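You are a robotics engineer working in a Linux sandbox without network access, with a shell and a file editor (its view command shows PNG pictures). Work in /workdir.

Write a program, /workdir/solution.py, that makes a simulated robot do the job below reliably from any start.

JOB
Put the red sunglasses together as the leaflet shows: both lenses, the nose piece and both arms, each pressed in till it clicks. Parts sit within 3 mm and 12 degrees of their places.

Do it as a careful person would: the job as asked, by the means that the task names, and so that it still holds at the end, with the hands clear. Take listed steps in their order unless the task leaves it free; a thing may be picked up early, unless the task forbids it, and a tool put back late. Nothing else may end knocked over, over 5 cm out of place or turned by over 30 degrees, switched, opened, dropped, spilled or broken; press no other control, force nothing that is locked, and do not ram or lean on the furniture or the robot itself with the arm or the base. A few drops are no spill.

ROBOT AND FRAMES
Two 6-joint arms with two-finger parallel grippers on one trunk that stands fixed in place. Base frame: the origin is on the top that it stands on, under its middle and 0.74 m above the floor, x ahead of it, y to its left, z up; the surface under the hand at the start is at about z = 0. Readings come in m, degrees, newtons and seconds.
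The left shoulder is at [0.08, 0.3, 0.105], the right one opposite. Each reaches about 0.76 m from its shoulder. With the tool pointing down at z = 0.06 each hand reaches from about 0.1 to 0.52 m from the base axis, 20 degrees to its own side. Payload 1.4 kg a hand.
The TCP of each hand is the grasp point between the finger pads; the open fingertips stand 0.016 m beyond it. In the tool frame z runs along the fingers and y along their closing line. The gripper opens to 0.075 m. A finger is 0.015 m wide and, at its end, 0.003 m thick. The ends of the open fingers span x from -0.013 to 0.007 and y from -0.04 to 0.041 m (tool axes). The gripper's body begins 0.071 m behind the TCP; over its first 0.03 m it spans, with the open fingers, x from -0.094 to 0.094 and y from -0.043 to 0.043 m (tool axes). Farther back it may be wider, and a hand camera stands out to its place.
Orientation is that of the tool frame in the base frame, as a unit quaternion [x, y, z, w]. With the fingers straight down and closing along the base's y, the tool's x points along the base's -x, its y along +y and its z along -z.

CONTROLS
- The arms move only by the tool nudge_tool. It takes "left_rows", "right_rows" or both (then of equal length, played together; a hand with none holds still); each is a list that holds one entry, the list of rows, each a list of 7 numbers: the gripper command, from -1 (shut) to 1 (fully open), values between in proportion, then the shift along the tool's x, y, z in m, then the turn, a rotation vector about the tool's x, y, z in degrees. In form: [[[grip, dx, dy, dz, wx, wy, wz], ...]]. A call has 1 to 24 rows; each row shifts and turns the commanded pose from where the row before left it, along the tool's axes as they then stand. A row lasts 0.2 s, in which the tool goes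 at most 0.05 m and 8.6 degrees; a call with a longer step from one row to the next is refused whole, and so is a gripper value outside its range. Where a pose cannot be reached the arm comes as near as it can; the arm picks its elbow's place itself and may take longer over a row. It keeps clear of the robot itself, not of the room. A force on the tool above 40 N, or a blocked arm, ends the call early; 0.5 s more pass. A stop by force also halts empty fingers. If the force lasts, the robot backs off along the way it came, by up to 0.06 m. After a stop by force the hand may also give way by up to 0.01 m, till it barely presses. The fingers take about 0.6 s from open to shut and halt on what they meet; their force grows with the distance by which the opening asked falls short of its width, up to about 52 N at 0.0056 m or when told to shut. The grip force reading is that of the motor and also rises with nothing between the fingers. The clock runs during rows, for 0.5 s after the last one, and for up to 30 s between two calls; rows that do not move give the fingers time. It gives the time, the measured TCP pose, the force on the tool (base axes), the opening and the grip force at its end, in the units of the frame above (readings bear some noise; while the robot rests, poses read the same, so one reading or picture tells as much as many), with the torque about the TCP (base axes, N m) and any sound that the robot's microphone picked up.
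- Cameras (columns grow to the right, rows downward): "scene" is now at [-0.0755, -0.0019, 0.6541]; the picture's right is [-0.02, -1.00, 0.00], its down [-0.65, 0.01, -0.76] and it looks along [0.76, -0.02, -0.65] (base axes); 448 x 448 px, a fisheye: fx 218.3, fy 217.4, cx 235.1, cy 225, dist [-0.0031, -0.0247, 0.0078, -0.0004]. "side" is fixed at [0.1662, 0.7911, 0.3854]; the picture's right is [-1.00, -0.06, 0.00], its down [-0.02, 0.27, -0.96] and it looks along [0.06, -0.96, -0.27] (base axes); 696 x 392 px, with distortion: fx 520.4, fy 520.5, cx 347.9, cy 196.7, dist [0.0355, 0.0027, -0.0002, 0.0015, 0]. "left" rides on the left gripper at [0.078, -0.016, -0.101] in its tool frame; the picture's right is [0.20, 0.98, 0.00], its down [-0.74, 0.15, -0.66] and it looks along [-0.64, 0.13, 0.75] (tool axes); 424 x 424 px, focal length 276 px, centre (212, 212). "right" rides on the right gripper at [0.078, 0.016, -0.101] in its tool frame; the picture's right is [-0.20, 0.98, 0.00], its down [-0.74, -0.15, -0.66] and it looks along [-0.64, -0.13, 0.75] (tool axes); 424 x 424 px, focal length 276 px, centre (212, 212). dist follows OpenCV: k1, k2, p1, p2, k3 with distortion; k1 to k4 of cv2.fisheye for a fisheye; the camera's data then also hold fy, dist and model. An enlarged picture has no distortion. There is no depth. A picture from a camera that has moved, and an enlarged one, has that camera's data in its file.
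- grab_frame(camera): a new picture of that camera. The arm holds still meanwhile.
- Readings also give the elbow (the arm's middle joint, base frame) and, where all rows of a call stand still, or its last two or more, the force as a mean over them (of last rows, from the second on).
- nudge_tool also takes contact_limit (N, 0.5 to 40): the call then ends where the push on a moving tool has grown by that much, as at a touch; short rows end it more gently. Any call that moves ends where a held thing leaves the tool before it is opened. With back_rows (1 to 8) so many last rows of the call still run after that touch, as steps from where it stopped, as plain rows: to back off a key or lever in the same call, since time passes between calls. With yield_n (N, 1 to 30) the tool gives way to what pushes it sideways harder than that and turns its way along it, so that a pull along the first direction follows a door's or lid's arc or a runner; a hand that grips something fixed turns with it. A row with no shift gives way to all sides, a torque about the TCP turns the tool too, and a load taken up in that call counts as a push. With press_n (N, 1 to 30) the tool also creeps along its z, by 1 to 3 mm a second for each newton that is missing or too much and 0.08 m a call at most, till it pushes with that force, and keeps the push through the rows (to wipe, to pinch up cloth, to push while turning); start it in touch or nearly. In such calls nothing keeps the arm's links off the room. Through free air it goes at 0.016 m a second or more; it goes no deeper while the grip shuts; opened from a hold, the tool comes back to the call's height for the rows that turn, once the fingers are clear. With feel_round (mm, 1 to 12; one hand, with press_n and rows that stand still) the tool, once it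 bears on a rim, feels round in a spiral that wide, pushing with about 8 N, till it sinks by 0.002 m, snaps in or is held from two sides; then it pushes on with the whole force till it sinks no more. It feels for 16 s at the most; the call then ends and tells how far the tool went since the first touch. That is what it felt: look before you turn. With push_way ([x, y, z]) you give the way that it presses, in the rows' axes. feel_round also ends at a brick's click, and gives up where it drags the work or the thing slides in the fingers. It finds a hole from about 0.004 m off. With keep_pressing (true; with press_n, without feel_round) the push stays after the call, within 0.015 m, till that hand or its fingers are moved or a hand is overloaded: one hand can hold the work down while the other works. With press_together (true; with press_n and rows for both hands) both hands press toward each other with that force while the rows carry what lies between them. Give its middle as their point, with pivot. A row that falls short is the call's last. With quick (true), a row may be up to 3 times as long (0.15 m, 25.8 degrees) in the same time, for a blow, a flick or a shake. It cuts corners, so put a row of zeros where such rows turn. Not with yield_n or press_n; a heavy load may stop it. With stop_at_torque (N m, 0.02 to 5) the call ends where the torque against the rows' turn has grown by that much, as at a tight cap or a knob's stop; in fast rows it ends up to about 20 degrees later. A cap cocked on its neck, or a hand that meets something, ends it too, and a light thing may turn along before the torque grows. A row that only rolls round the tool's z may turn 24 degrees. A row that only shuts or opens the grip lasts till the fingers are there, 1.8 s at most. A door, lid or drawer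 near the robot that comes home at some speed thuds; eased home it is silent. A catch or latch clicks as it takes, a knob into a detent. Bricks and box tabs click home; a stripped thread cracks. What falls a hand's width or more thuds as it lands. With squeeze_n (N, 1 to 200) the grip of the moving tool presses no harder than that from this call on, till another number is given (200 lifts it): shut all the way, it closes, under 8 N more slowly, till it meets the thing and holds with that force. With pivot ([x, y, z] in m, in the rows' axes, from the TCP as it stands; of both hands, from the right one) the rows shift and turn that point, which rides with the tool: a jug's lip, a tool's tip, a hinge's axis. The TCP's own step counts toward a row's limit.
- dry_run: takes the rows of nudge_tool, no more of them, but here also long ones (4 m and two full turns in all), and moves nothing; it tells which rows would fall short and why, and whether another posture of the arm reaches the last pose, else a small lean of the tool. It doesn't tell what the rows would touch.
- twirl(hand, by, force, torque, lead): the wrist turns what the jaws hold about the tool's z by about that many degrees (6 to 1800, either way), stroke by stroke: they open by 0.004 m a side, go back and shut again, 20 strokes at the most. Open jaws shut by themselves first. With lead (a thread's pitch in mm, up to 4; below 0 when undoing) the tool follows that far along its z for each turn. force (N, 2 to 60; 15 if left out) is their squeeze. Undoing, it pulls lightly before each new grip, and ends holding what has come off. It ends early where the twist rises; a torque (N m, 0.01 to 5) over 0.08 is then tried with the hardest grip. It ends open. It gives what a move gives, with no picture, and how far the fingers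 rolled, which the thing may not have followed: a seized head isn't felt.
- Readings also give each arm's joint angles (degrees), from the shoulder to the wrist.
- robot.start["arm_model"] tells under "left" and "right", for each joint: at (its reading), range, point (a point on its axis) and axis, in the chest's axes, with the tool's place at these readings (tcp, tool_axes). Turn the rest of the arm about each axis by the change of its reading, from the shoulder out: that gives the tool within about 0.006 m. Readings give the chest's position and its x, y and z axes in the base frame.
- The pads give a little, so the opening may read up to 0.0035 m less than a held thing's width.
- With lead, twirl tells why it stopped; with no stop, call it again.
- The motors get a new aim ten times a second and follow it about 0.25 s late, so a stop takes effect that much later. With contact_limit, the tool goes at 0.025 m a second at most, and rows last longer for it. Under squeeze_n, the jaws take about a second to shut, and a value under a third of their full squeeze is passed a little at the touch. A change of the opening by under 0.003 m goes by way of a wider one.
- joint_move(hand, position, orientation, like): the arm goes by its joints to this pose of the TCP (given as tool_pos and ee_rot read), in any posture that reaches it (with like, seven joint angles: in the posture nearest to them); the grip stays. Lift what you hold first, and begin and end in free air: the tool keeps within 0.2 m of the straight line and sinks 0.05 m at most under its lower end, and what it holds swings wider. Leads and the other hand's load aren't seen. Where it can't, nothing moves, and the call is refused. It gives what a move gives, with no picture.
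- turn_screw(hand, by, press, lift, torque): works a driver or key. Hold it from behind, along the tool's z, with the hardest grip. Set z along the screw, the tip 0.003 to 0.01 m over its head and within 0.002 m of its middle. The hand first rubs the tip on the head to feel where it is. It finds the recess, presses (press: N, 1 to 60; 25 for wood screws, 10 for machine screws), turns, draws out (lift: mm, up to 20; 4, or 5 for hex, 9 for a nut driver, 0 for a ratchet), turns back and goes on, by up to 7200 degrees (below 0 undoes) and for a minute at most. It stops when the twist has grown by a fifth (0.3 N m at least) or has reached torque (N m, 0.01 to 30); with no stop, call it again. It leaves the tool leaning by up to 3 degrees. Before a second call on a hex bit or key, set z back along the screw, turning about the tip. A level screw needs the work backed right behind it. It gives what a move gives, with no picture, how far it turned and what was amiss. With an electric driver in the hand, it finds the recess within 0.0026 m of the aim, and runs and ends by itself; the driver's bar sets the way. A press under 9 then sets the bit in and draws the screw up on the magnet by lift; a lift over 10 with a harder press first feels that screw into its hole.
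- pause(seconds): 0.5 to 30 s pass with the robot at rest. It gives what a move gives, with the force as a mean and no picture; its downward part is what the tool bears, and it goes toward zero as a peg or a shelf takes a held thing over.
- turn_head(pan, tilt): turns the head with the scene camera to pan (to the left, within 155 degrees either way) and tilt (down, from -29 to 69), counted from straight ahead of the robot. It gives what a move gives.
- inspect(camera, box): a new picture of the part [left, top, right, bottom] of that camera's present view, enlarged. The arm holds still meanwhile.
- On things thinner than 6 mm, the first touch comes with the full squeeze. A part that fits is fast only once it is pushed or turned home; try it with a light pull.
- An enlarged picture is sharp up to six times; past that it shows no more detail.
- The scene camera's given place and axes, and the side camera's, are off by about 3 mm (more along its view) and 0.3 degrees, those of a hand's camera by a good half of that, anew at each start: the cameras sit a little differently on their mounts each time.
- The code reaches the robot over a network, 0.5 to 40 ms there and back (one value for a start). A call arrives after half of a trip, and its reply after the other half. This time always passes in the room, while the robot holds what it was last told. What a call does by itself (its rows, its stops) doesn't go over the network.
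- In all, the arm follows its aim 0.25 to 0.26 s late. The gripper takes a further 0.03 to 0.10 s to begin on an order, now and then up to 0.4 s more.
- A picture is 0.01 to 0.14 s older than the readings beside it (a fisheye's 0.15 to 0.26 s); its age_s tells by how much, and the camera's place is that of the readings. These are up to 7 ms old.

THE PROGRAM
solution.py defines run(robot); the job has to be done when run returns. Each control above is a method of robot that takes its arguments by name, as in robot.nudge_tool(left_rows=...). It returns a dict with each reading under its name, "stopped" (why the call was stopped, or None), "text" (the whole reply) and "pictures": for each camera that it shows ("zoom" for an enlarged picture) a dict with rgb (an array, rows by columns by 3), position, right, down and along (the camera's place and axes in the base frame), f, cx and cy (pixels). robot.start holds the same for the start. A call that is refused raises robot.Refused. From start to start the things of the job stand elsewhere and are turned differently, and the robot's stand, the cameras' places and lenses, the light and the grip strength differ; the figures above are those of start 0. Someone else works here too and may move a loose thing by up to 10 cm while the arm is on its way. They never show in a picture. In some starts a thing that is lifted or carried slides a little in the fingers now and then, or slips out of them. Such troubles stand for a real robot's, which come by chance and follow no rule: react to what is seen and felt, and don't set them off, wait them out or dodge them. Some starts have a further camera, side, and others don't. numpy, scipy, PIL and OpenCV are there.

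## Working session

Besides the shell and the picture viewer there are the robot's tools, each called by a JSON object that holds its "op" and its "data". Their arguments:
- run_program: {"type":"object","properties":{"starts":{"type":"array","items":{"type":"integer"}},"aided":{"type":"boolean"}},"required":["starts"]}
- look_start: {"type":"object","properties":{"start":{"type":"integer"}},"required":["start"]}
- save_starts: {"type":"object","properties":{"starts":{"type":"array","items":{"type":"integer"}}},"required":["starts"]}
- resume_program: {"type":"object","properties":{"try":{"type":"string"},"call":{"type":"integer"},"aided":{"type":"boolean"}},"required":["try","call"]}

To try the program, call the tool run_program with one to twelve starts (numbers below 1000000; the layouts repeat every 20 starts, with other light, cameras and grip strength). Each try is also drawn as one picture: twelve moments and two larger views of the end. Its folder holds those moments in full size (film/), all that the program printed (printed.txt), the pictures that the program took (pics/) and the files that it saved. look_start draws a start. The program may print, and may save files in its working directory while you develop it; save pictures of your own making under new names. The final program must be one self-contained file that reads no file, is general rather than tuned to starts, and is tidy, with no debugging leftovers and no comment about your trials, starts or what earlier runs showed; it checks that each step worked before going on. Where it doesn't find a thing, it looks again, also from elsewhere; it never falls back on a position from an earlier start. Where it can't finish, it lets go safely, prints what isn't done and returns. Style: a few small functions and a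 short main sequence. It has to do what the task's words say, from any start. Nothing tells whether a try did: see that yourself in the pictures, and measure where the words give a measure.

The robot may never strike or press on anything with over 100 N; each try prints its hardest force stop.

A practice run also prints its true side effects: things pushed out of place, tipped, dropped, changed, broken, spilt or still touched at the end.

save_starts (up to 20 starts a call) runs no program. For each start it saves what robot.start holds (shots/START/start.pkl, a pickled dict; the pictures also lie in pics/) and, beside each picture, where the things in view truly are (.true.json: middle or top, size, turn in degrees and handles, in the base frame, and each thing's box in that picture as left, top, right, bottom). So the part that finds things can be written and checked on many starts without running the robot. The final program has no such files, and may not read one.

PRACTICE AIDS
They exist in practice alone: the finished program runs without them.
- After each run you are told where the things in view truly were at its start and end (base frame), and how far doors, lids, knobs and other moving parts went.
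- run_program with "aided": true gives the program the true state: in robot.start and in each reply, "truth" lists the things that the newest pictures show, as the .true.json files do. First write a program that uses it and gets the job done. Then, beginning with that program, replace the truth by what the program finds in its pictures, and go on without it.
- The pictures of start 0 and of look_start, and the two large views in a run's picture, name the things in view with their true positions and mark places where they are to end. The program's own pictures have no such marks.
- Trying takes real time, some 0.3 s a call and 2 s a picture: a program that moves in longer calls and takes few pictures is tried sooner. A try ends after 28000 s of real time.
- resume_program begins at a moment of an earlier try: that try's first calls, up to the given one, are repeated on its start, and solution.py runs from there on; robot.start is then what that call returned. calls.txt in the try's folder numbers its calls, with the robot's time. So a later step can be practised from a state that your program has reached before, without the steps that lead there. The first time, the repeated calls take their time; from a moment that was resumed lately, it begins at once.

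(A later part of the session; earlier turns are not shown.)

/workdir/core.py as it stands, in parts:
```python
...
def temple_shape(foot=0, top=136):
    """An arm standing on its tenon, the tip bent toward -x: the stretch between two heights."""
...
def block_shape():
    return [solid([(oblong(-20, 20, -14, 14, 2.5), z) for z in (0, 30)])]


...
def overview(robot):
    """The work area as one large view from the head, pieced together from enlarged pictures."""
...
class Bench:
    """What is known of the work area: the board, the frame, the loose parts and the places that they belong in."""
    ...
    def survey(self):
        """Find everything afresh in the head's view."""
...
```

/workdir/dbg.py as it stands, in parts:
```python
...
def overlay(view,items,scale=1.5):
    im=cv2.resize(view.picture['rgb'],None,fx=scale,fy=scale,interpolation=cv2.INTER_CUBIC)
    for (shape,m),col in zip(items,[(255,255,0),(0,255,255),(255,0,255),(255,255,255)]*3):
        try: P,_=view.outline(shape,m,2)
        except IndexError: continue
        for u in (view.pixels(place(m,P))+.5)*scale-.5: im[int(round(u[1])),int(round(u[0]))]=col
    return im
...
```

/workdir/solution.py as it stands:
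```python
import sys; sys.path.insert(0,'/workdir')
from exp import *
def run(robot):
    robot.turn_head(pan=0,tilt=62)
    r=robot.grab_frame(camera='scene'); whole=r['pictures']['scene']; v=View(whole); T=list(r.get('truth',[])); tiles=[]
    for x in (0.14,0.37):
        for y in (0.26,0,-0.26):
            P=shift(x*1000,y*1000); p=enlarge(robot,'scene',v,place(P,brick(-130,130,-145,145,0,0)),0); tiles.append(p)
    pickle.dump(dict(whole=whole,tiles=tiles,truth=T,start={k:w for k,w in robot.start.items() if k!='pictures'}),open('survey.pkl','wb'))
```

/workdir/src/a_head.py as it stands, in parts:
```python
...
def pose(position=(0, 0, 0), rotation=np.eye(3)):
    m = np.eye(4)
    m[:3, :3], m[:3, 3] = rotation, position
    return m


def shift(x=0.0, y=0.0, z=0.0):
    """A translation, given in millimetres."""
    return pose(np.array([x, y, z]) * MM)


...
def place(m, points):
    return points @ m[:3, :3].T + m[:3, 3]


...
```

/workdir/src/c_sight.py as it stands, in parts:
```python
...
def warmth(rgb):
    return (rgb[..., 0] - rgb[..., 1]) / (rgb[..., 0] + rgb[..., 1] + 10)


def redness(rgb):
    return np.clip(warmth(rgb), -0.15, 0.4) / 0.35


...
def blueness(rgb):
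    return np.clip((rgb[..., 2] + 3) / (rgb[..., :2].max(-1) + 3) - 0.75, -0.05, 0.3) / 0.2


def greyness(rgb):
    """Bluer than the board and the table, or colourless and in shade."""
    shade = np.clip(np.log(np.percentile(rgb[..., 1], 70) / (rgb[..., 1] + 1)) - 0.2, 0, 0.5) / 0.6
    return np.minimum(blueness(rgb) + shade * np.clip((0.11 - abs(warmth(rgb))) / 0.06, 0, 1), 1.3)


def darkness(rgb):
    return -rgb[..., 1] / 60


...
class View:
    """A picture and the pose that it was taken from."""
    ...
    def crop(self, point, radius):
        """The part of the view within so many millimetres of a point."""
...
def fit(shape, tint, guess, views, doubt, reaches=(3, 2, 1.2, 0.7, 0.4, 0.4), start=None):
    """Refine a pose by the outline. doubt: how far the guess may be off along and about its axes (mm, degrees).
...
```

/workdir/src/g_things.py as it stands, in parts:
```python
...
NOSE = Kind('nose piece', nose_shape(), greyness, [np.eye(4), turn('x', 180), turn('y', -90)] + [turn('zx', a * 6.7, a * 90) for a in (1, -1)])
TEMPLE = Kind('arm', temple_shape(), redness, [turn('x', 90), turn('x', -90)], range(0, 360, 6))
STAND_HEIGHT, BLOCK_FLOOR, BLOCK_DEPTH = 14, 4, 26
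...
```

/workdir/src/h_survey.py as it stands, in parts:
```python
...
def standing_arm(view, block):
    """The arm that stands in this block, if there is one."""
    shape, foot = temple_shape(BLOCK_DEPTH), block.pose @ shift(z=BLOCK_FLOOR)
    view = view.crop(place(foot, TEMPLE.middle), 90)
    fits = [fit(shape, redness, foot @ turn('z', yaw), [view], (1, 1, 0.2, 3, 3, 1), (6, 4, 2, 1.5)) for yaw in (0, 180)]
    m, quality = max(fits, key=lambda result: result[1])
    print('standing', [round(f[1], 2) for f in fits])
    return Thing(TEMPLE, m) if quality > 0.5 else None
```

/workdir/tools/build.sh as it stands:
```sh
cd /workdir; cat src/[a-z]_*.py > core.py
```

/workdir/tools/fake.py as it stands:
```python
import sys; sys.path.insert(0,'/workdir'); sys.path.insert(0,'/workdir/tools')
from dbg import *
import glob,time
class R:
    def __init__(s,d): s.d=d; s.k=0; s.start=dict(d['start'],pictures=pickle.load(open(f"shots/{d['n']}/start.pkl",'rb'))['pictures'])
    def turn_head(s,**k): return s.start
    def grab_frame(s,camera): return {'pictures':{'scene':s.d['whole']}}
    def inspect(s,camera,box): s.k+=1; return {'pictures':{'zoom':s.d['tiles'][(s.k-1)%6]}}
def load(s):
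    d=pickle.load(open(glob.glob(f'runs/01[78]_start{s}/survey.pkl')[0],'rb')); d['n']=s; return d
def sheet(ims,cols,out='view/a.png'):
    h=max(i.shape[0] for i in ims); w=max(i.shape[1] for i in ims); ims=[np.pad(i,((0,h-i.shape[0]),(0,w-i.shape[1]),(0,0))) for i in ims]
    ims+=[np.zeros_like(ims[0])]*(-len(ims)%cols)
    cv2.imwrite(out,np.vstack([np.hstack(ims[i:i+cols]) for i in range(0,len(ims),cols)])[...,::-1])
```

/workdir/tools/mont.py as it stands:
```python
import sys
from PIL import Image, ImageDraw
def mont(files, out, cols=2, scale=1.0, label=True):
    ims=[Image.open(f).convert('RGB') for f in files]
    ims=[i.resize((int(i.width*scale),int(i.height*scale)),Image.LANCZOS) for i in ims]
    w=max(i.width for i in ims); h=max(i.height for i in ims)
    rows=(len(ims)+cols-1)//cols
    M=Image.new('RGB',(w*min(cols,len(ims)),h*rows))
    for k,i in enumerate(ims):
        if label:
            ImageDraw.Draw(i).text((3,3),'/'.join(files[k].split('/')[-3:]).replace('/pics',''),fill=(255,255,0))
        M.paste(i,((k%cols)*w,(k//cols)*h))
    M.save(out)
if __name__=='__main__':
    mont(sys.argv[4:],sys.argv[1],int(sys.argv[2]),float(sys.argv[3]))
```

```bash
cd /workdir; cat runs/008_start0/solution.py; echo ------; cat runs/012_start15/solution.py; echo -----; cat runs/016_start15/solution.py; cat runs/012_start15/printed.txt | head -120
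```

```text
import sys; sys.path.insert(0,'/workdir')
from exp import *
def run(robot):
    F=truth(robot.start,'sunglasses frame')[0]; s=-1
    h=Hand(robot,'right'); h.find_mount(); print(off(inv(h.reading)@camera_pose(h.picture),h.mount))
    R=turn('z',-90*s)@DOWN
    travel(h,F@shift(0,34*s,70)@R,Room(s,75,obstacles(F),floor)); say(h)
    sync(h,F,'a',True); print(h.offsets)
    L=F@shift(-30,150*s,14); G=shift(z=16)@R
    travel(h,shift(z=25)@L@G,Room(s,75,obstacles(F),floor)); h.jaws(55)
    L=see(h,LENS,brownness,L,[8,8,8,1,1,10],'b')
    h.settle(shift(z=8)@L@G); L=see(h,LENS,brownness,L,[8,8,8,1,1,10],'c',3)
    h.settle(L@G,5); L=see(h,LENS,brownness,L,[8,8,8,1,1,10],'d',3); print('in hand',fmt(inv(h.pose)@L))
    h.jaws(0,squeeze_n=20); say(h,'shut'); held=inv(h.pose)@L
    h.settle(shift(z=20)@h.pose,8); say(h,'lift')
    held=inv(h.pose)@see(h,LENS,brownness,h.pose@held,[2,2,2,2,3,2],'e',3); print('in hand',fmt(held))
    goal=F@shift(0,34.4*s,1.5)
    travel(h,shift(z=25)@goal@inv(held),Room(s,42,obstacles(F,[('lens',s)]),floor))
    for k,up in enumerate((10,6,6)):
        v=sync(h,F,None,False,(LENS,h.pose@held)); v.hidden[:]=False; v.hide(finger_shape(h.width,True),h.pose)
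        m,q=fit(LENS,brownness,h.pose@held,[v],[1,1,1,1,1,1],(1.2,.7,.4)); print('lens',off(h.pose@held,m),q,'err',off(goal,h.pose@held)); keep(f'f{k}',v,[(FRAME,F),(LENS,m)])
        h.settle(shift(z=up)@goal@inv(held),8,0.3)
    h.move(shift(z=4.3)@goal@inv(held),1); say(h,'down')
    sync(h,F,'g',False,(LENS,h.pose@held)); print('err',off(goal,h.pose@held))
    h.jaws(47); say(h,'open'); h.settle(shift(z=15)@h.pose,5)
    m=see(h,LENS,brownness,goal,[2,2,3,4,4,4],'h',3)
    h.jaws(0); h.settle(goal@shift(z=16+8)@R,5)
    for n in (5,10,20,30):
        h.play([[h.grip,0,0,0,0,0,0]]*6,press_n=n); say(h,f'press {n}')
    h.settle(goal@shift(z=16+25)@R,5); h.jaws(60); sync(h,F,'i'); m=see(h,LENS,brownness,goal,[2,2,3,4,4,4],'j',3)
------
import sys; sys.path.insert(0,'/workdir')
from exp import *
def run(robot):
    F=truth(robot.start,'sunglasses frame')[0]; s=-1
    h=Hand(robot,'right'); h.find_mount(); o=Hand(robot,'left'); o.find_mount()
    travel(o,F@shift(-30,200,90)@turn('x',-20)@turn('z',-90)@DOWN,Room(1,75,obstacles(F),floor)); sync(o,F,'o',True)
    travel(h,F@shift(0,0,70)@DOWN,Room(s,75,obstacles(F),floor)); say(h)
    sync(h,F,'a',True)
    N=shift(329,-11,8)@turn('z',55)@shift(7.6); G=shift(z=20)@DOWN
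    travel(h,shift(z=15)@N@G,Room(s,75,obstacles(F),floor)); h.jaws(32)
    N=see(h,NOSE,greyness,N,[8,8,8,1,1,10],'b')
    h.settle(N@G,5); 
    h.jaws(0,squeeze_n=30); say(h,'shut'); h.held=inv(h.pose)@N;  print('in hand',fmt(h.held))
    h.settle(shift(z=20)@h.pose,8); say(h,'lift')
    goal=F@shift(8,0,5.85)
    travel(h,shift(z=15)@goal@inv(h.held),Room(s,16,obstacles(F),floor))
    two(h,o,F,NOSE,greyness,[3,3,3,3,3,3],'n',3); print('in hand',fmt(h.held))
    for k,up in enumerate((9,8,8)):
        h.settle(shift(z=up)@goal@inv(h.held),8,0.3)
        two(h,o,F,NOSE,greyness,[1,1,1,1,1,1],f'n{k}'); print('err',off(goal,h.pose@h.held))
    store('nose',h,o)
    h.move(shift(z=4)@goal@inv(h.held),1); say(h,'down');  print('err',off(goal,h.pose@h.held))
    two(h,o,F,NOSE,greyness,[1,1,1,1,1,1],f'n3'); print('err',off(goal,h.pose@h.held))
    for n in (5,8,12):
        h.play([[h.grip,0,0,0,0,0,0]]*6,press_n=n); say(h,f'press {n}'); print('err',off(goal,h.pose@h.held))
        if h.heard: break
    two(h,o,F,NOSE,greyness,[1,1,3,1,1,1],f'n4',2); print('err',off(goal,h.pose@h.held))
    h.jaws(26); h.settle(shift(z=25)@h.pose,5); h.jaws(75)
    A=F@shift(79.5,-140,4); G=shift(-3,0,84)@DOWN
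    travel(h,shift(z=25)@A@G,Room(s,75,obstacles(F),floor))
    sync(h,F,'j',True)
    A=see(h,temple_shape(26),redness,A,[6,6,1,2,2,2],'k')
    v=o.look(place(A,corners(temple_shape())),3); log=[F,A,(v.picture,v.camera)]; v=h.look(place(A,corners(temple_shape())),3); log.append((v.picture,v.camera))
    h.jaws(25); h.settle(A@G,8)
    h.jaws(0,squeeze_n=40); say(h,'shut'); h.held=inv(h.pose)@A
    h.move(shift(z=36)@h.pose,4); say(h,'lift')
    goal=F@shift(7.9,-68.3,4.9)
    h.settle(shift(z=33)@goal@inv(h.held),8)
    two(h,o,F,ARM,redness,[5,1,5,1,3,1],'a',6); print('in hand',fmt(h.held))
    for k,up in enumerate((14,11.5,11.5)):
        h.settle(shift(z=up)@goal@inv(h.held),8,0.3)
        two(h,o,F,ARM,redness,[.5,.5,.3,.3,.3,.3],f'a{k}'); print('err',off(goal,h.pose@h.held))
    store('arm',h,o); h.heard=''
    h.move(shift(z=7)@goal@inv(h.held),1); say(h,'down');  print('err',off(goal,h.pose@h.held))
    two(h,o,F,ARM,redness,[.5,.5,.3,.3,.3,.3],f'a3'); print('err',off(goal,h.pose@h.held))
    for n in (5,8,12):
        h.play([[h.grip,0,0,0,0,0,0]]*8,press_n=n); say(h,f'press {n}'); print('err',off(goal,h.pose@h.held))
        if h.heard: break
    two(h,o,F,ARM,redness,[.5,.5,1,1,1,.3],f'a4'); print('err',off(goal,h.pose@h.held))
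    pickle.dump(log,open('log.pkl','wb'))
-----
import sys; sys.path.insert(0,'/workdir')
from exp import *
import io,contextlib
def run(robot):
    F=shift(274,20,8)
    t=robot.start['t']; arm=t>60
    h,o=restore('arm' if arm else 'nose',robot); h.heard=''
    goal=F@shift(7.9,-68.3,4.9) if arm else F@shift(8,0,5.85); top=10.1 if arm else 6.65
    def look(name):
        with contextlib.redirect_stdout(io.StringIO()):
            if arm: two(h,o,F,ARM,redness,[.5,.5,.3,.3,.3,.3],name)
            else: two(h,o,F,NOSE,greyness,[.7,.3,.3,.5,.5,.5],name)
        return offset(goal,h.pose@h.held)[:3]*1000
    def steps(*S):
        R=h.reading[:3,:3]; h.play([[h.grip,*(R.T@np.array(s)*MM),0,0,0] for s in S])
    radial=h.pose[:3,3]-[.06,.3*h.side,0]; side=np.cross([0,0,1],radial); side/=norm(side); up=np.array([0,0,1.])
    rng=np.random.default_rng(1)
    for trial in range(3):
        d=np.r_[rng.normal(0,2,2),3]
        for k in range(4):
            steps(5*up+d/2,3*up+d/2+4*side,-2*side-2*up,-2*side-2*up,-2*up,-2*up)
            r=h.reading[:3,3]*1000; e=look('u'); d=np.array([0,0,top+1.5])-e; print(trial,k,'seen',e,'reading',r)
        steps(-up,-up,-up,-up); e=look('d'); print('   down',e,h.reply['right_ft_force'])
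        steps(4*up,4*up)
sync [ 0.54 -8.99  9.43] [-2.4 -0.7  0.4] 0.88
 9.6 [274.4  20.7  77.8] [-179.9   -0.1  180. ] F [2.6, 2.9, 1.8] w 75.3 0.0 []
sync [-6.39 16.89  6.15] [ 3.4 -0.3 -1.3] 0.98
see [-1.86 -3.04 -1.49] [-0.6 -0.   0.2] 0.95 [334.8  -8.    6.5] [-0.6 -0.  55.2]
shut 18.8 [334.9  -7.3  27.3] [-179.2    0.3 -124.5] F [3.5, 4.4, 0.6] w 12.8 29.3 []
in hand [ 0.8 -0.  20.8] [-179.7   -0.3 -179.7]
lift 22.1 [335.2  -6.4  48.2] [-179.2    0.2 -124.5] F [-2.6, -4.3, -1.2] w 12.8 29.2 []
  sync right [ 0.94  0.55 -0.88] [ 0.2 -0.1 -0.2] 0.98
  sync left [1.62 1.06 1.16] [0.1 0.1 0.1] 0.84
  two [-0.57  0.19  0.92] [-0.6  1.1  0.3] 0.87
in hand [ 1.3  0.2 19.9] [ 179.7   -1.3 -180. ]
  sync right [-0.05  0.25  0.57] [-0.1 -0.3 -0.1] 0.98
  sync left [0.06 0.18 0.01] [0.  0.1 0. ] 0.86
  two [-0.3  -0.   -0.19] [-0.   0.2 -0. ] 0.88
err [0.21 0.02 9.39] [ 0.1  0.2 -0. ]
  sync right [-0.27 -0.09  0.15] [ 0.1 -0.1  0. ] 0.99
  sync left [ 0.05  0.06 -0.  ] [0. 0. 0.] 0.87
  two [-0.05 -0.05  0.  ] [-0.1 -0.1 -0.1] 0.9
err [0.87 0.65 8.26] [ 0.1 -0.2 -0. ]
  sync right [ 0.84 -0.84 -0.69] [-0.   0.2 -0.3] 0.99
  sync left [ 0.05  0.07 -0.01] [0. 0. 0.] 0.87
  two [-0.05 -0.1  -0.64] [ 0.  -0.1 -0.2] 0.9
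err [0.17 1.08 8.73] [ 0.3 -0.4 -0.1]
STORED nose 35.0
down 36.9 [283.8  20.2  39.8] [ 179.3    1.6 -179.9] F [-4.1, -4.6, -0.6] w 12.8 29.9 []
err [0.59 0.46 5.22] [ 0.3 -0.3 -0.2]
  sync right [0.37 0.59 1.02] [-0.  -0.1  0. ] 0.99
  sync left [-0.31  0.09  0.05] [ 0. -0.  0.] 0.88
  two [ 0.53 -0.07  0.91] [-0.4 -0.2 -0.2] 0.82
err [ 0.76 -0.21  5.09] [-0.1 -0.3 -0.4]
press 5 39.0 [283.1  20.   32.4] [ 179.3    1.3 -180. ] F [0.9, 0.8, 7.0] w 12.8 29.7 ['heard: snap']
err [ 0.34  0.15 -1.34] [-0.1 -0.1 -0.4]
  sync right [-0.58  0.33 -1.41] [ 0.  -0.   0.2] 1.0
  sync left [ 0.44  0.23 -0.16] [-0. -0.  0.] 0.88
  two [-0.7  -0.1  -0.24] [-0.4  0.3  0.1] 0.94
err [ 0.22 -0.3  -0.18] [-0.5  0.2 -0.5]
sync [0. 0. 0.] [0. 0. 0.] 0.0
see [-0.53 -7.02 -0.  ] [-0.1 -0.4  0.5] 0.18 [ 353. -127.   12.] [-0.1 -0.4  0.5]
shut 59.6 [ 349.6 -126.4   96.9] [-179.9    0.5 -179.2] F [1.1, 0.5, 0.2] w 4.6 50.4 []
lift 62.0 [ 350.8 -126.   133.4] [ 180.     0.8 -179.2] F [-3.9, -2.2, -2.1] w 4.6 49.7 []
  sync right [ 1.78 -1.96  1.75] [-0.  -0.1  0.2] 0.92
  sync left [ 0.34 -0.27 -0.35] [-0. -0.  0.] 0.79
  two [1.06 0.83 0.55] [-0.1 -0.2  0.2] 0.98
in hand [-3.7  0.2 84.4] [ 179.9    0.1 -179.9]
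  sync right [-0.12 -0.52 -0.07] [-0.1  0.2 -0.1] 0.91
  sync left [0.01 0.2  0.07] [ 0.  -0.1  0. ] 0.77
  two [0.06 0.04 0.05] [ 0. -0.  0.] 0.97
err [ 0.89  0.44 14.52] [ 0.2 -0.6  0.2]
  sync right [ 0.55 -0.29 -0.24] [ 0.1  0.2 -0. ] 0.91
  sync left [0.01 0.06 0.02] [0.  0.1 0. ] 0.77
  two [ 0.01  0.04 -0.  ] [ 0. -0.  0.] 0.97
err [-0.29  0.79 11.72] [ 0.1 -0.3 -0.1]
  sync right [-0.93  0.43 -0.08] [ 0.  -0.1  0.1] 0.91
  sync left [ 0.03 -0.03 -0.03] [-0. -0.  0.] 0.77
  two [ 0.    0.03 -0.  ] [ 0. -0.  0.] 0.98
err [ 1.49  0.57 12.06] [ 0.2 -0.  -0. ]
STORED arm 75.6
down 77.5 [277.9 -49.1 104.1] [-180.    -0.4 -180. ] F [2.6, 2.9, 1.8] w 4.6 49.4 []
err [-0.76 -0.57  6.83] [-0.1  0.2 -0. ]
  sync right [-0.47 -0.2   0.32] [ 0.1  0.2 -0.2] 0.89
  sync left [-0.07 -0.57 -0.04] [-0.  -0.  -0.3] 0.78
  two [0.12 0.01 0.03] [0. 0. 0.] 0.98
err [ 0.06 -0.32  6.64] [-0.1  0.1  0.2]
press 5 79.8 [278.3 -49.1  97.3] [ 180.    -0.1 -179.8] F [0.6, 1.3, 5.0] w 4.6 50.4 ['heard: snap']
err [ 0.19 -0.38  0.03] [ 0.  -0.1  0.2]
  sync right [-0.13 -0.24 -0.06] [ 0.4  0.5 -0.1] 0.91
  sync left [-0.09  0.02  0.67] [ 0.4  0.9 -0.2] 0.79
  two [-0.13  0.06  0.02] [ 0.  -0.1  0. ] 0.96
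err [ 0.28 -0.02  0.72] [-0.4 -0.7  0.3]
```

View /workdir/start0/pics/000_scene.png

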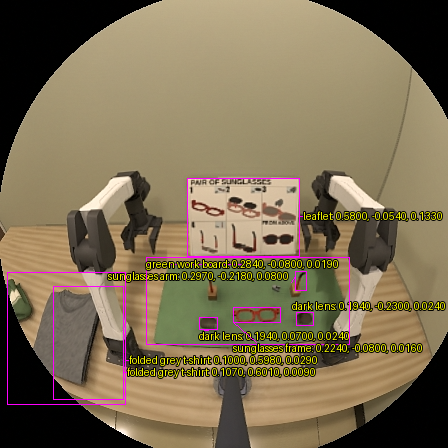

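```bash
cd /workdir; python tools/mont.py view/a.png 3 0.8 runs/012_start15/k.png runs/012_start15/j.png runs/012_start15/a0.png runs/012_start15/a21.png runs/008_start0/f1.png runs/008_start0/j.png; cat runs/008_start0/printed.txt; ls runs/012_start15/pics | tr '\n' ' '
```

```text
[ 0.81 -0.27  0.35] [-0. -0. -0.]
 4.7 [ 225.  -115.2   78.8] [-179.2   -0.2  -89.6] F [0.9, -0.3, 1.4] w 75.0 0.1 []
sync [ 3.84 -7.15  2.96] [-1.8  0.8  1.2] 0.94
[ 1.16 -1.28  1.97 -2.61  0.31 -2.37]
see [ 2.07 -1.29 -3.91] [-0.8 -0.2  0. ] 0.95 [ 196.1 -231.3   18.1] [-0.8 -0.2  0. ]
see [-0.58  1.11  0.  ] [0.3 0.2 0.1] 0.97 [ 195.5 -230.2   18.1] [-0.5 -0.   0.1]
see [-0.23 -0.59 -0.08] [ 0.1  0.2 -0.2] 0.94 [ 195.3 -230.8   18. ] [-0.5  0.2 -0.1]
in hand [ 0.5  0.7 15.8] [-179.9    0.   -89.9]
shut 15.9 [ 196.  -229.9   33.7] [179.8  -0.6 -90.1] F [-0.6, 0.3, 0.3] w 38.2 15.9 []
lift 17.0 [ 195.9 -230.    53.1] [180.   -0.4 -90.1] F [-2.1, -1.4, -1.9] w 38.2 15.8 []
see [0.62 0.05 0.21] [-0.3 -0.5 -0. ] 1.0 [ 195.8 -230.8   37.7] [-0.5 -0.6 -0.2]
in hand [ 0.7  0.1 15.5] [179.9   0.6 -89.9]
sync [-0.49 -0.04  0.43] [-0.1 -0.1  0.1] 0.99
lens [ 0.1   0.05 -0.35] [-0.3 -0.3  0.4] 0.8198757763975155 err [ 0.22 -0.73 24.47] [ 0.   0.1 -0.1]
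sync [-0.51 -0.03 -0.42] [-0.2 -0.2  0.1] 0.93
lens [ 0.05  0.31 -0.38] [0.4 0.1 0.2] 0.7105263157894737 err [ 0.31 -0.13 10.36] [ 0.   0.3 -0.2]
sync [ 0.7  -0.88  0.16] [ 0.   0.  -0.3] 0.91
lens [ 0.37  0.53 -0.53] [0.1 0.1 0. ] 0.7302631578947368 err [-0.83  0.45  5.84] [-0.2  0.1  0.1]
down 26.9 [ 224.4 -113.8   30.2] [179.3  -0.  -90. ] F [0.6, 1.2, 0.8] w 38.2 15.7 []
sync [-0.17  0.45  0.05] [0.1 0.1 0. ] 0.92
err [ 0.23 -0.56  5.28] [-0.3  0.1 -0.1]
open 28.3 [ 224.3 -114.8   29. ] [179.5   0.2 -90. ] F [-2.1, -1.3, -0.6] w 46.9 0.1 []
see [0.39 0.32 0.54] [ 0.  -0.9  0.6] 0.85 [ 224.4 -114.1   10. ] [ 0.  -0.9  0.6]
press 5 38.5 [ 224.7 -114.4   28.3] [-179.9    0.1  -90.3] F [-0.7, 0.9, 6.1] w 0.0 3.5 ['heard: snap']
press 10 40.2 [ 224.7 -114.6   28. ] [-179.9    0.1  -90.3] F [-0.8, 2.1, 10.7] w 0.0 3.7 []
press 20 42.0 [ 224.3 -114.7   27.1] [-179.9    0.   -90.3] F [-1.3, 0.9, 19.5] w 0.0 3.5 []
press 30 43.7 [ 222.7 -117.    23.8] [179.9  -0.6 -90.3] F [-0.3, 5.2, 28.0] w 0.0 3.4 []
sync [-0.41  0.24  0.03] [0.1 0.1 0.3] 0.71
see [ 0.24  0.47 -1.07] [ 0.3 -0.8  0.6] 0.88 [ 224.2 -113.9    8.4] [ 0.3 -0.8  0.6]
000_left.json 000_left.png 000_right.json 000_right.png 000_scene.json 000_scene.png 000_side.json 000_side.png 001_zoom.json 001_zoom.png 002_zoom.json 002_zoom.png 004_zoom.json 004_zoom.png 009_zoom.json 009_zoom.png 013_zoom.json 013_zoom.png 027_zoom.json 027_zoom.png 028_zoom.json 028_zoom.png 034_zoom.json 034_zoom.png 035_zoom.json 035_zoom.png 040_zoom.json 040_zoom.png 041_zoom.json 041_zoom.png 047_zoom.json 047_zoom.png 048_zoom.json 048_zoom.png 050_zoom.json 050_zoom.png 051_zoom.json 051_zoom.png 054_zoom.json 054_zoom.png 055_zoom.json 055_zoom.png 068_zoom.json 068_zoom.png 069_zoom.json 069_zoom.png 070_zoom.json 070_zoom.png 071_zoom.json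 071_zoom.png 083_zoom.json 083_zoom.png 084_zoom.json 084_zoom.png 090_zoom.json 090_zoom.png 091_zoom.json 091_zoom.png 097_zoom.json 097_zoom.png 098_zoom.json 098_zoom.png 103_zoom.json 103_zoom.png 104_zoom.json 104_zoom.png 106_zoom.json 106_zoom.png 107_zoom.json 107_zoom.png 110_zoom.json 110_zoom.png 111_zoom.json 111_zoom.png 
```

View /workdir/view/a.png

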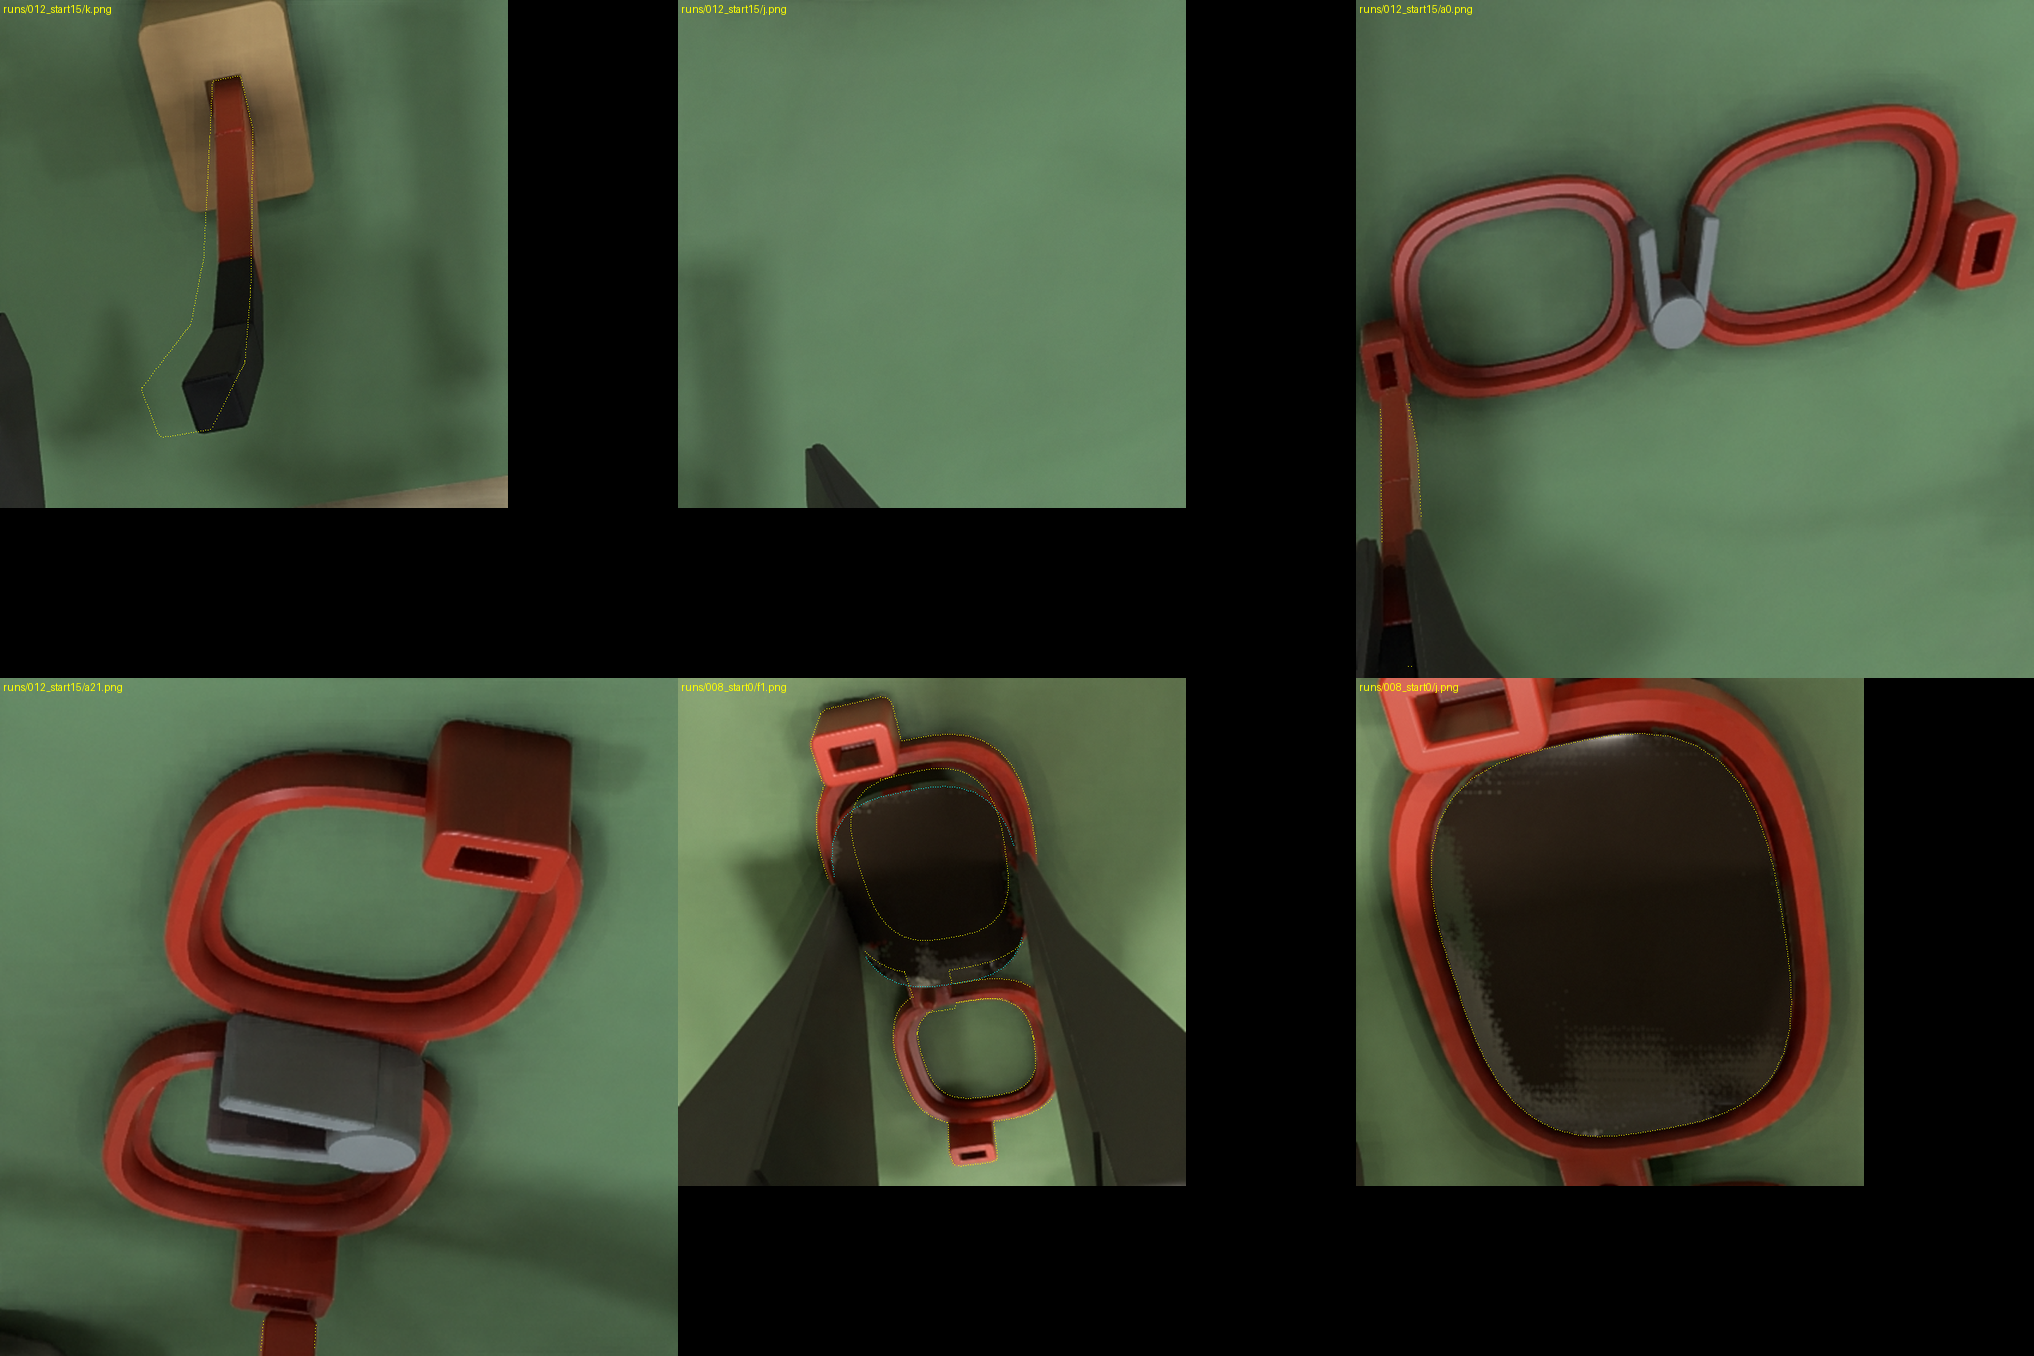

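```bash
cd /workdir; cat tools/shapefit.py; cat > tools/t.py <<'E'
import sys; sys.path.insert(0,'/workdir/tools')
from fake import *
F,A,o,h=pickle.load(open('runs/012_start15/log.pkl','rb'))
ims=[]
for p,c in (o,h):
    v=View(p,c); ims.append(overlay(v,[(temple_shape(26),F@shift(80,-140,4)),(block_shape(),F@shift(80,-140,0))],1.6))
for s in (0,2,6):
    d=load(s); b=Bench(R(d)); b.survey(); v=overview(R(d))
    for blk in b.fixtures[:2]:
        c=v.crop(place(blk.pose,np.array([0,0,.07])),80); ims.append(overlay(c,[(temple_shape(26),blk.pose@shift(z=4))],2.2))
sheet(ims,4)
E
python tools/t.py; grep -l . runs/006_start0/pics/019* runs/006_start0/pics/020*; python - <<'E'
import json
print([t for t in json.load(open('/workdir/shots/0/pics/000_scene.true.json')) if 'arm' in str(t)[:60]] if True else 0)
E
```

```text
import sys; sys.path.insert(0,'/workdir')
from exp import *
from scipy.optimize import least_squares
from scipy.spatial import cKDTree
def measure(v,shape,tint,m,reach):
    P,n=v.outline(shape,m); at=v.pixels(place(m,P)); d,ok=find_edges(v,tint(v.rgb),at,n,max(2.5,reach*v.scale(m)))
    return (at+d[:,None]*n)[ok],n[ok]
def gaps(v,shape,m,E,En):
    hid=v.hidden; v.hidden=np.zeros_like(hid); P,n=v.outline(shape,m,1.0); v.hidden=hid; at=v.pixels(place(m,P))
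    k=cKDTree(np.c_[at,n*6]).query(np.c_[E,En*6])[1]
    return P[k],n[k]
def shapefit(make,p,keys,V,tint,M,doubt,slack=(.3,.3,.6),reaches=(2,1.2,.8,.5,.4,.4),group=None,starts=None,keepf=None):
    """M: list of object poses, group[i]: which pose view i shows."""
    group=group or [0]*len(V); M0=list(M); M=list(M); S=np.zeros((len(V),3)); p=dict(p); p0=dict(p)
    def at(i,M,S): return pose(V[i].camera[:3,:3]@S[i]*MM)@M[group[i]]
    for it,reach in enumerate(reaches):
        shape=make(p); D=[]; base=np.concatenate([g.reshape(-1,3) for g in shape])
        for i,v in enumerate(V):
            m=at(i,M,S); E,En=measure(v,shape,tint,starts[i] if starts and it==0 else m,reach); P,n=gaps(v,shape,m,E,En)
            if keepf: k=keepf(P,i); E,P,n=E[k],P[k],n[k]
            # barycentric place on the nearest grid edge
            A=[];B=[];o=0
            for g in shape:
                idx=np.arange(g.shape[0]*g.shape[1]).reshape(g.shape[:2])+o; o+=idx.size
                A+=[idx.ravel(),idx[:-1].ravel()]; B+=[np.roll(idx,-1,1).ravel(),idx[1:].ravel()]
            A=np.concatenate(A);B=np.concatenate(B); d=base[B]-base[A]
            t=np.clip(((P[:,None]-base[A])*d).sum(2)/((d*d).sum(1)+1e-14),0,1); k=norm(base[A]+t[...,None]*d-P[:,None],axis=2).argmin(1)
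            D.append((A[k],B[k],t[np.arange(len(P)),k][:,None],n,E))
        def unpack(x):
            q=dict(p); q.update({k:p[k]+v for k,v in zip(keys,x)}); y=x[len(keys):]
            return q,[m@twist(y[6*j:6*j+6]*([MM]*3+[np.pi/180]*3)) for j,m in enumerate(M)],S+y[6*len(M):].reshape(-1,3)
        def res(x):
            q,MM_,SS=unpack(x); G=np.concatenate([g.reshape(-1,3) for g in make(q)]); r=[]
            for i,(a,b,t,n,E) in enumerate(D):
                m=at(i,MM_,SS); e=((V[i].pixels(place(m,G[a]*(1-t)+G[b]*t))-E)*n).sum(1)/V[i].scale(m); c=reach/4
                r.append(np.sign(e)*c*np.sqrt(np.log1p((e/c)**2))/0.3)
            r+=[(SS/slack).ravel()]+[offset(a,b)/([MM]*3+[np.pi/180]*3)/doubt for a,b in zip(M0,MM_)]+[np.array([(q[k]-p0[k])/5 for k in keys])]
            return np.concatenate(r)
        o=least_squares(res,np.zeros(len(keys)+6*len(M)+3*len(V)),max_nfev=10,diff_step=None,x_scale=1.0); p,M,S=unpack(o.x)
    print('resid',np.percentile(abs(o.fun)*.3,[50,80,95]),{k:round(float(v),2) for k,v in p.items()}); print([fmt(m) for m in M]); print(S.T)
    return p,M,[at(i,M,S) for i in range(len(V))]
def sheet(ims,cols,out='view/a.png'):
    h=max(i.shape[0] for i in ims); w=max(i.shape[1] for i in ims); ims=[np.pad(i,((0,h-i.shape[0]),(0,w-i.shape[1]),(0,0))) for i in ims]
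    ims+=[np.zeros_like(ims[0])]*(-len(ims)%cols)
    cv2.imwrite(out,np.vstack([np.hstack(ims[i:i+cols]) for i in range(0,len(ims),cols)])[...,::-1])
standing [np.float64(0.57), np.float64(0.39)]
standing [np.float64(0.73), np.float64(0.46)]
standing [np.float64(0.48), np.float64(0.29)]
standing [np.float64(0.7), np.float64(0.45)]
standing [np.float64(0.49), np.float64(0.38)]
standing [np.float64(0.71), np.float64(0.46)]
runs/006_start0/pics/019_zoom.json
runs/006_start0/pics/019_zoom.png
runs/006_start0/pics/020_zoom.json
runs/006_start0/pics/020_zoom.png
[]
```

View /workdir/view/a.png

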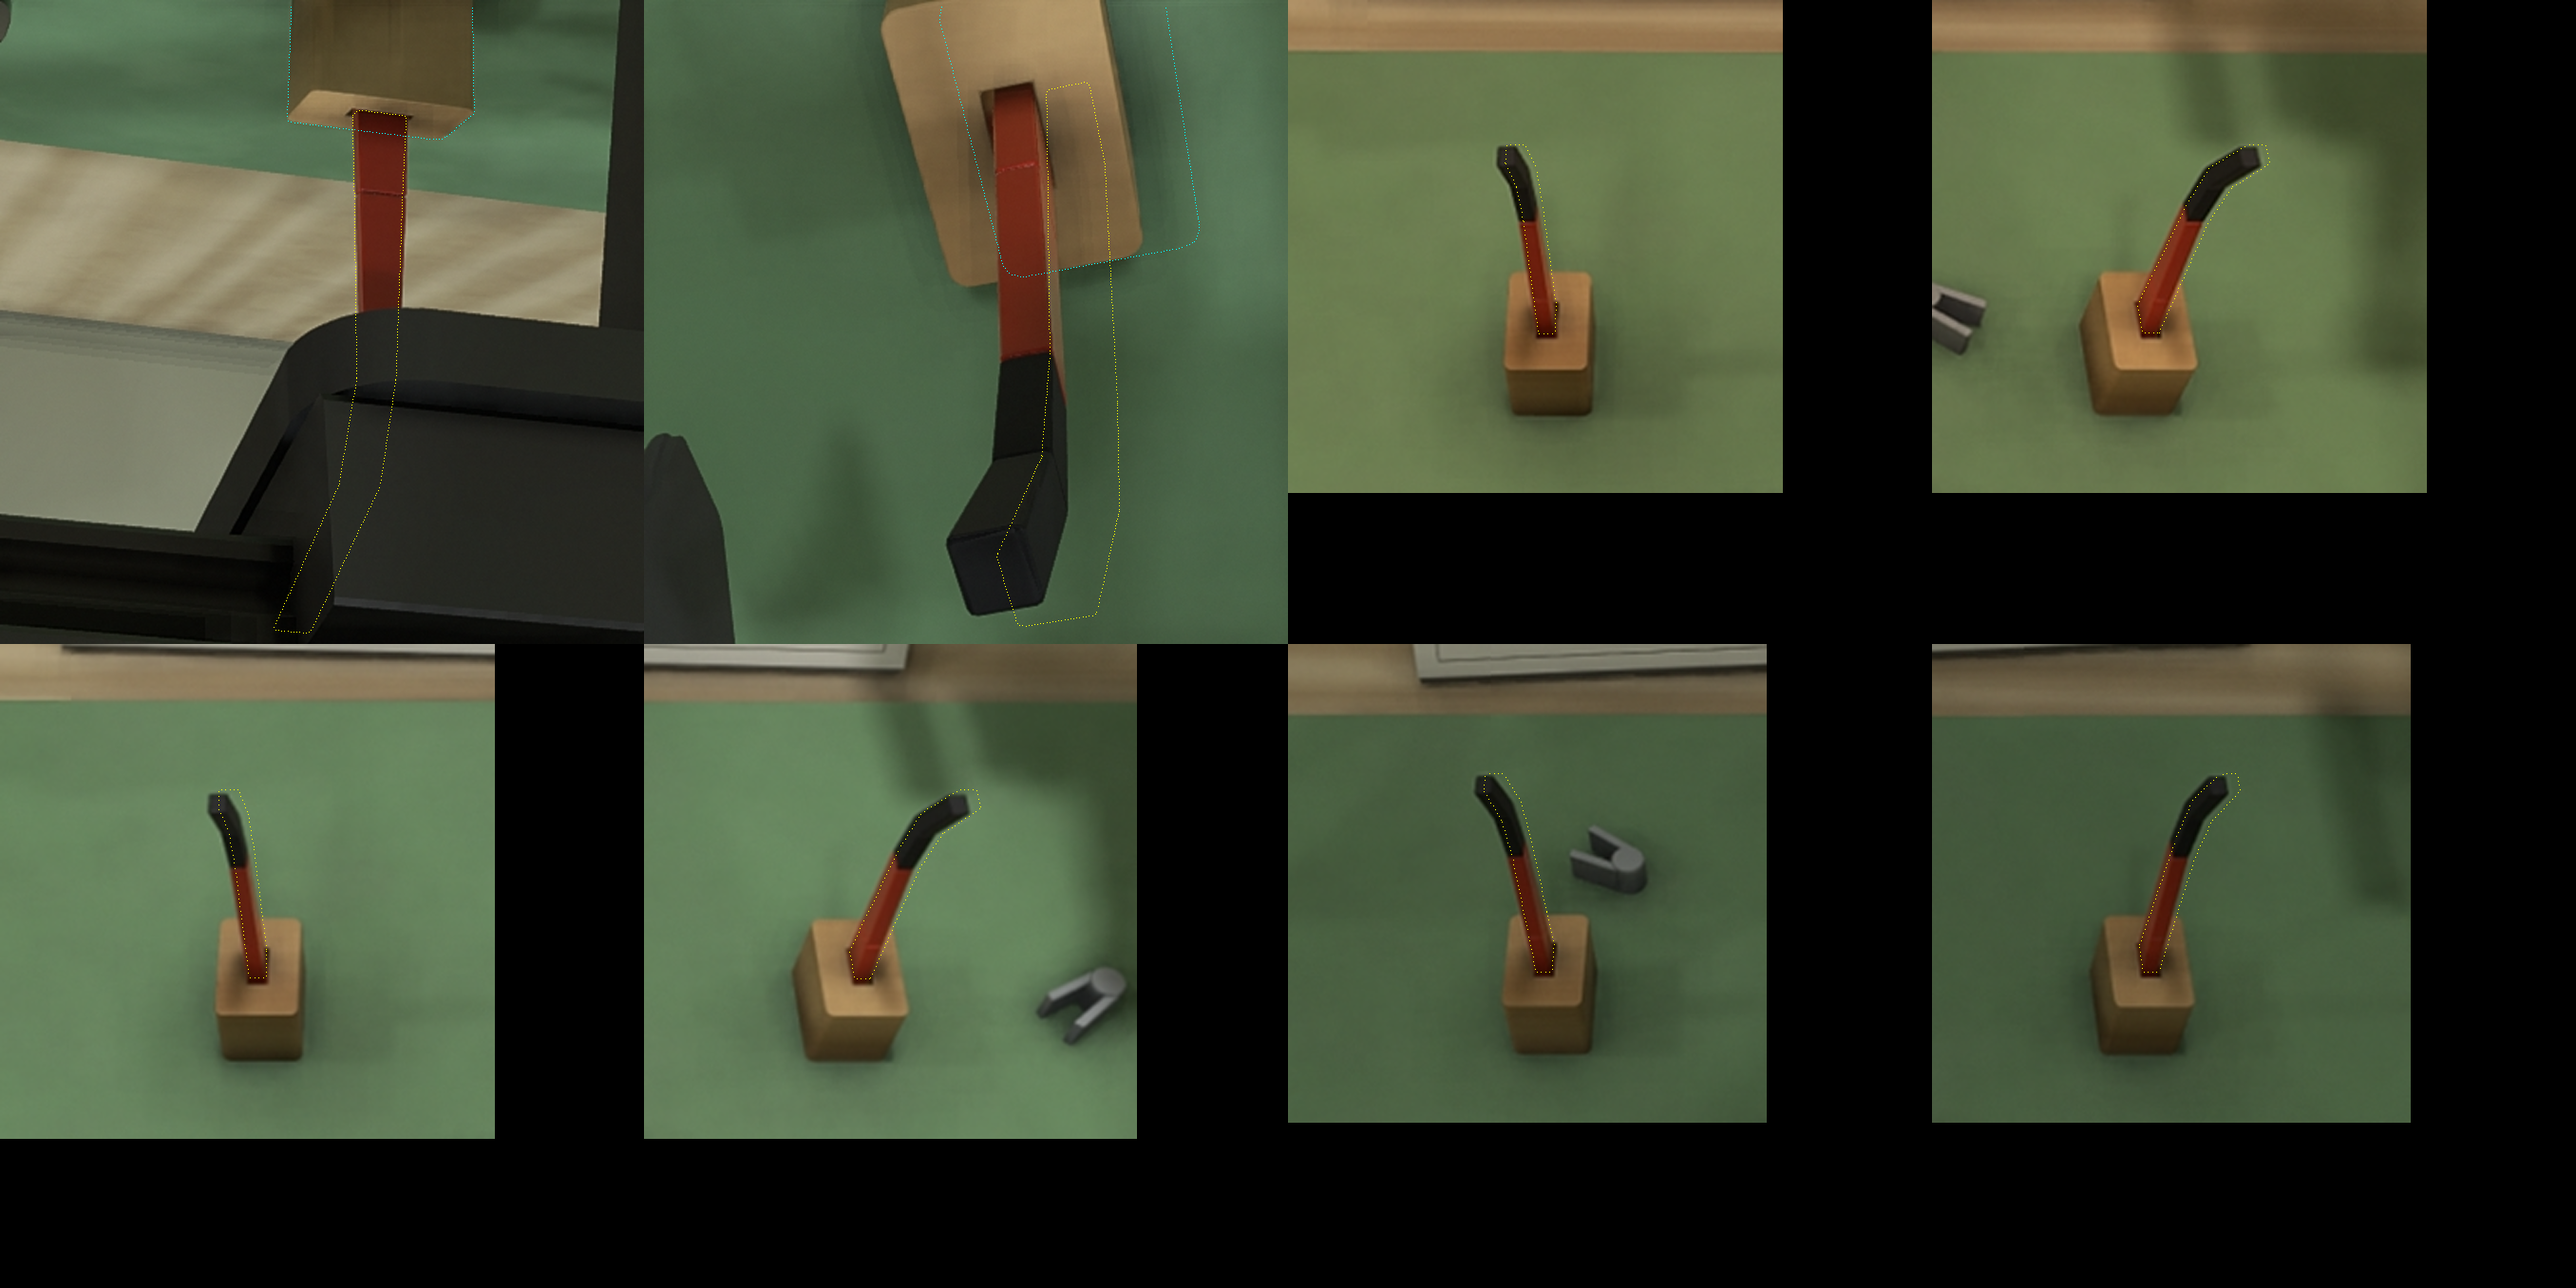

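```bash
cd /workdir; python - <<'E'
import re
p='src/c_sight.py'; s=open(p).read()
old=s[s.index('def greyness'):s.index('def darkness')]
new='''def shade(rgb):
    return np.log(np.percentile(rgb[..., 1], 70) / (rgb[..., 1] + 1))


def greyness(rgb):
    """Bluer than the board and the table, or colourless and in shade."""
    colourless = np.clip((0.11 - abs(warmth(rgb))) / 0.06, 0, 1)
    return np.minimum(blueness(rgb) + colourless * np.clip(shade(rgb) - 0.2, 0, 0.5) / 0.6, 1.3)


def red_or_black(rgb):
    return np.maximum(redness(rgb), np.clip(2 * shade(rgb) - 1.7, -1, 1.1))


'''
s=s.replace(old,new); open(p,'w').write(s)
p='src/g_things.py'; s=open(p).read()
s=s.replace("temple_shape(), redness","temple_shape(), red_or_black"); open(p,'w').write(s)
p='src/h_survey.py'; s=open(p).read()
s=s.replace("fit(shape, redness, foot","fit(shape, TEMPLE.tint, foot"); open(p,'w').write(s)
E
sh tools/build.sh; python tools/surveytest.py 0 2 3 6 17 18
cat > tools/t.py <<'E'
import sys; sys.path.insert(0,'/workdir/tools')
from fake import *
ims=[]
for s in (3,17,18,11,9):
    d=load(s); b=Bench(R(d)); 
    V=[]; g=b.gather; b.gather=lambda v:(V.append(v),g(v))
    b.survey(); v=V[0]
    T=[t for t in d['truth'] if t['name']=='nose piece'][0]; c=v.crop(np.array(T['centre']),60)
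    im=c.picture['rgb'].copy(); im[c.hidden]=im[c.hidden]//2+[0,0,100]
    ims+=[cv2.resize(im,None,fx=2.5,fy=2.5), cv2.resize(np.repeat(np.clip(blueness(c.rgb)*128+60,0,255).astype(np.uint8)[...,None],3,2),None,fx=2.5,fy=2.5)]
sheet(ims,4)
E
python tools/t.py >/dev/null
```

```text
0 [167. 321.] | f 2,2,-0d q0.95 | B 81,141 q0.94 | B 82,-140 q0.93 | a 1,0,0d | a -0,-1,-0d | l 1,1,-1d q1.00 | l 1,-1,-0d q1.00 | n 1,0,-1d q0.96   [0.65, 0.42] [0.87, 0.45] 4.1
2 [165. 318.] | f 3,1,0d q0.97 | B 81,140 q0.94 | B 81,-140 q0.90 | a -1,-1,1d | a -0,1,-1d | l 0,-0,-1d q1.00 | l 1,0,0d q0.97 | n 1,1,-2d q0.94   [0.53, 0.33] [0.8, 0.44] 1.9
3 [168. 322.] | f 6,-3,-0d q0.97 | B 81,-142 q0.95 | B 81,141 q0.94 | a -0,-2,-1d | a 1,0,0d | l 1,2,-1d q1.00 | l -0,-2,-2d q0.99 | n 109,292,82d q0.57 tilt86   [0.86, 0.41] [0.93, 0.48] 6.0
6 [164. 318.] | f -5,-0,0d q1.00 | B 80,140 q0.94 | B 80,-140 q0.93 | a -2,-1,1d | a -1,0,0d | l 1,-0,-1d q1.00 | l 1,-0,2d q1.00 | n -1,-1,-1d q0.98   [0.66, 0.44] [0.79, 0.46] 3.2
17 [166. 320.] | f 3,-2,0d q1.00 | B 80,141 q0.95 | B 81,-141 q0.93 | a -1,0,1d | a 0,-0,0d | l 0,1,-0d q1.00 | l 1,-1,-0d q1.00 | n -19,-336,5d q0.52 tilt90   [0.7, 0.44] [0.87, 0.46] 4.1
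18 [166. 321.] | f -3,-1,-0d q0.99 | B 81,-141 q0.94 | B 80,141 q0.94 | a 0,-1,-1d | a -0,0,0d | l 1,1,-0d q1.00 | l 1,-1,1d q1.00 | n -27,-458,64d q0.59 tilt90   [0.49, 0.89] [0.72, 0.46] 4.5
```

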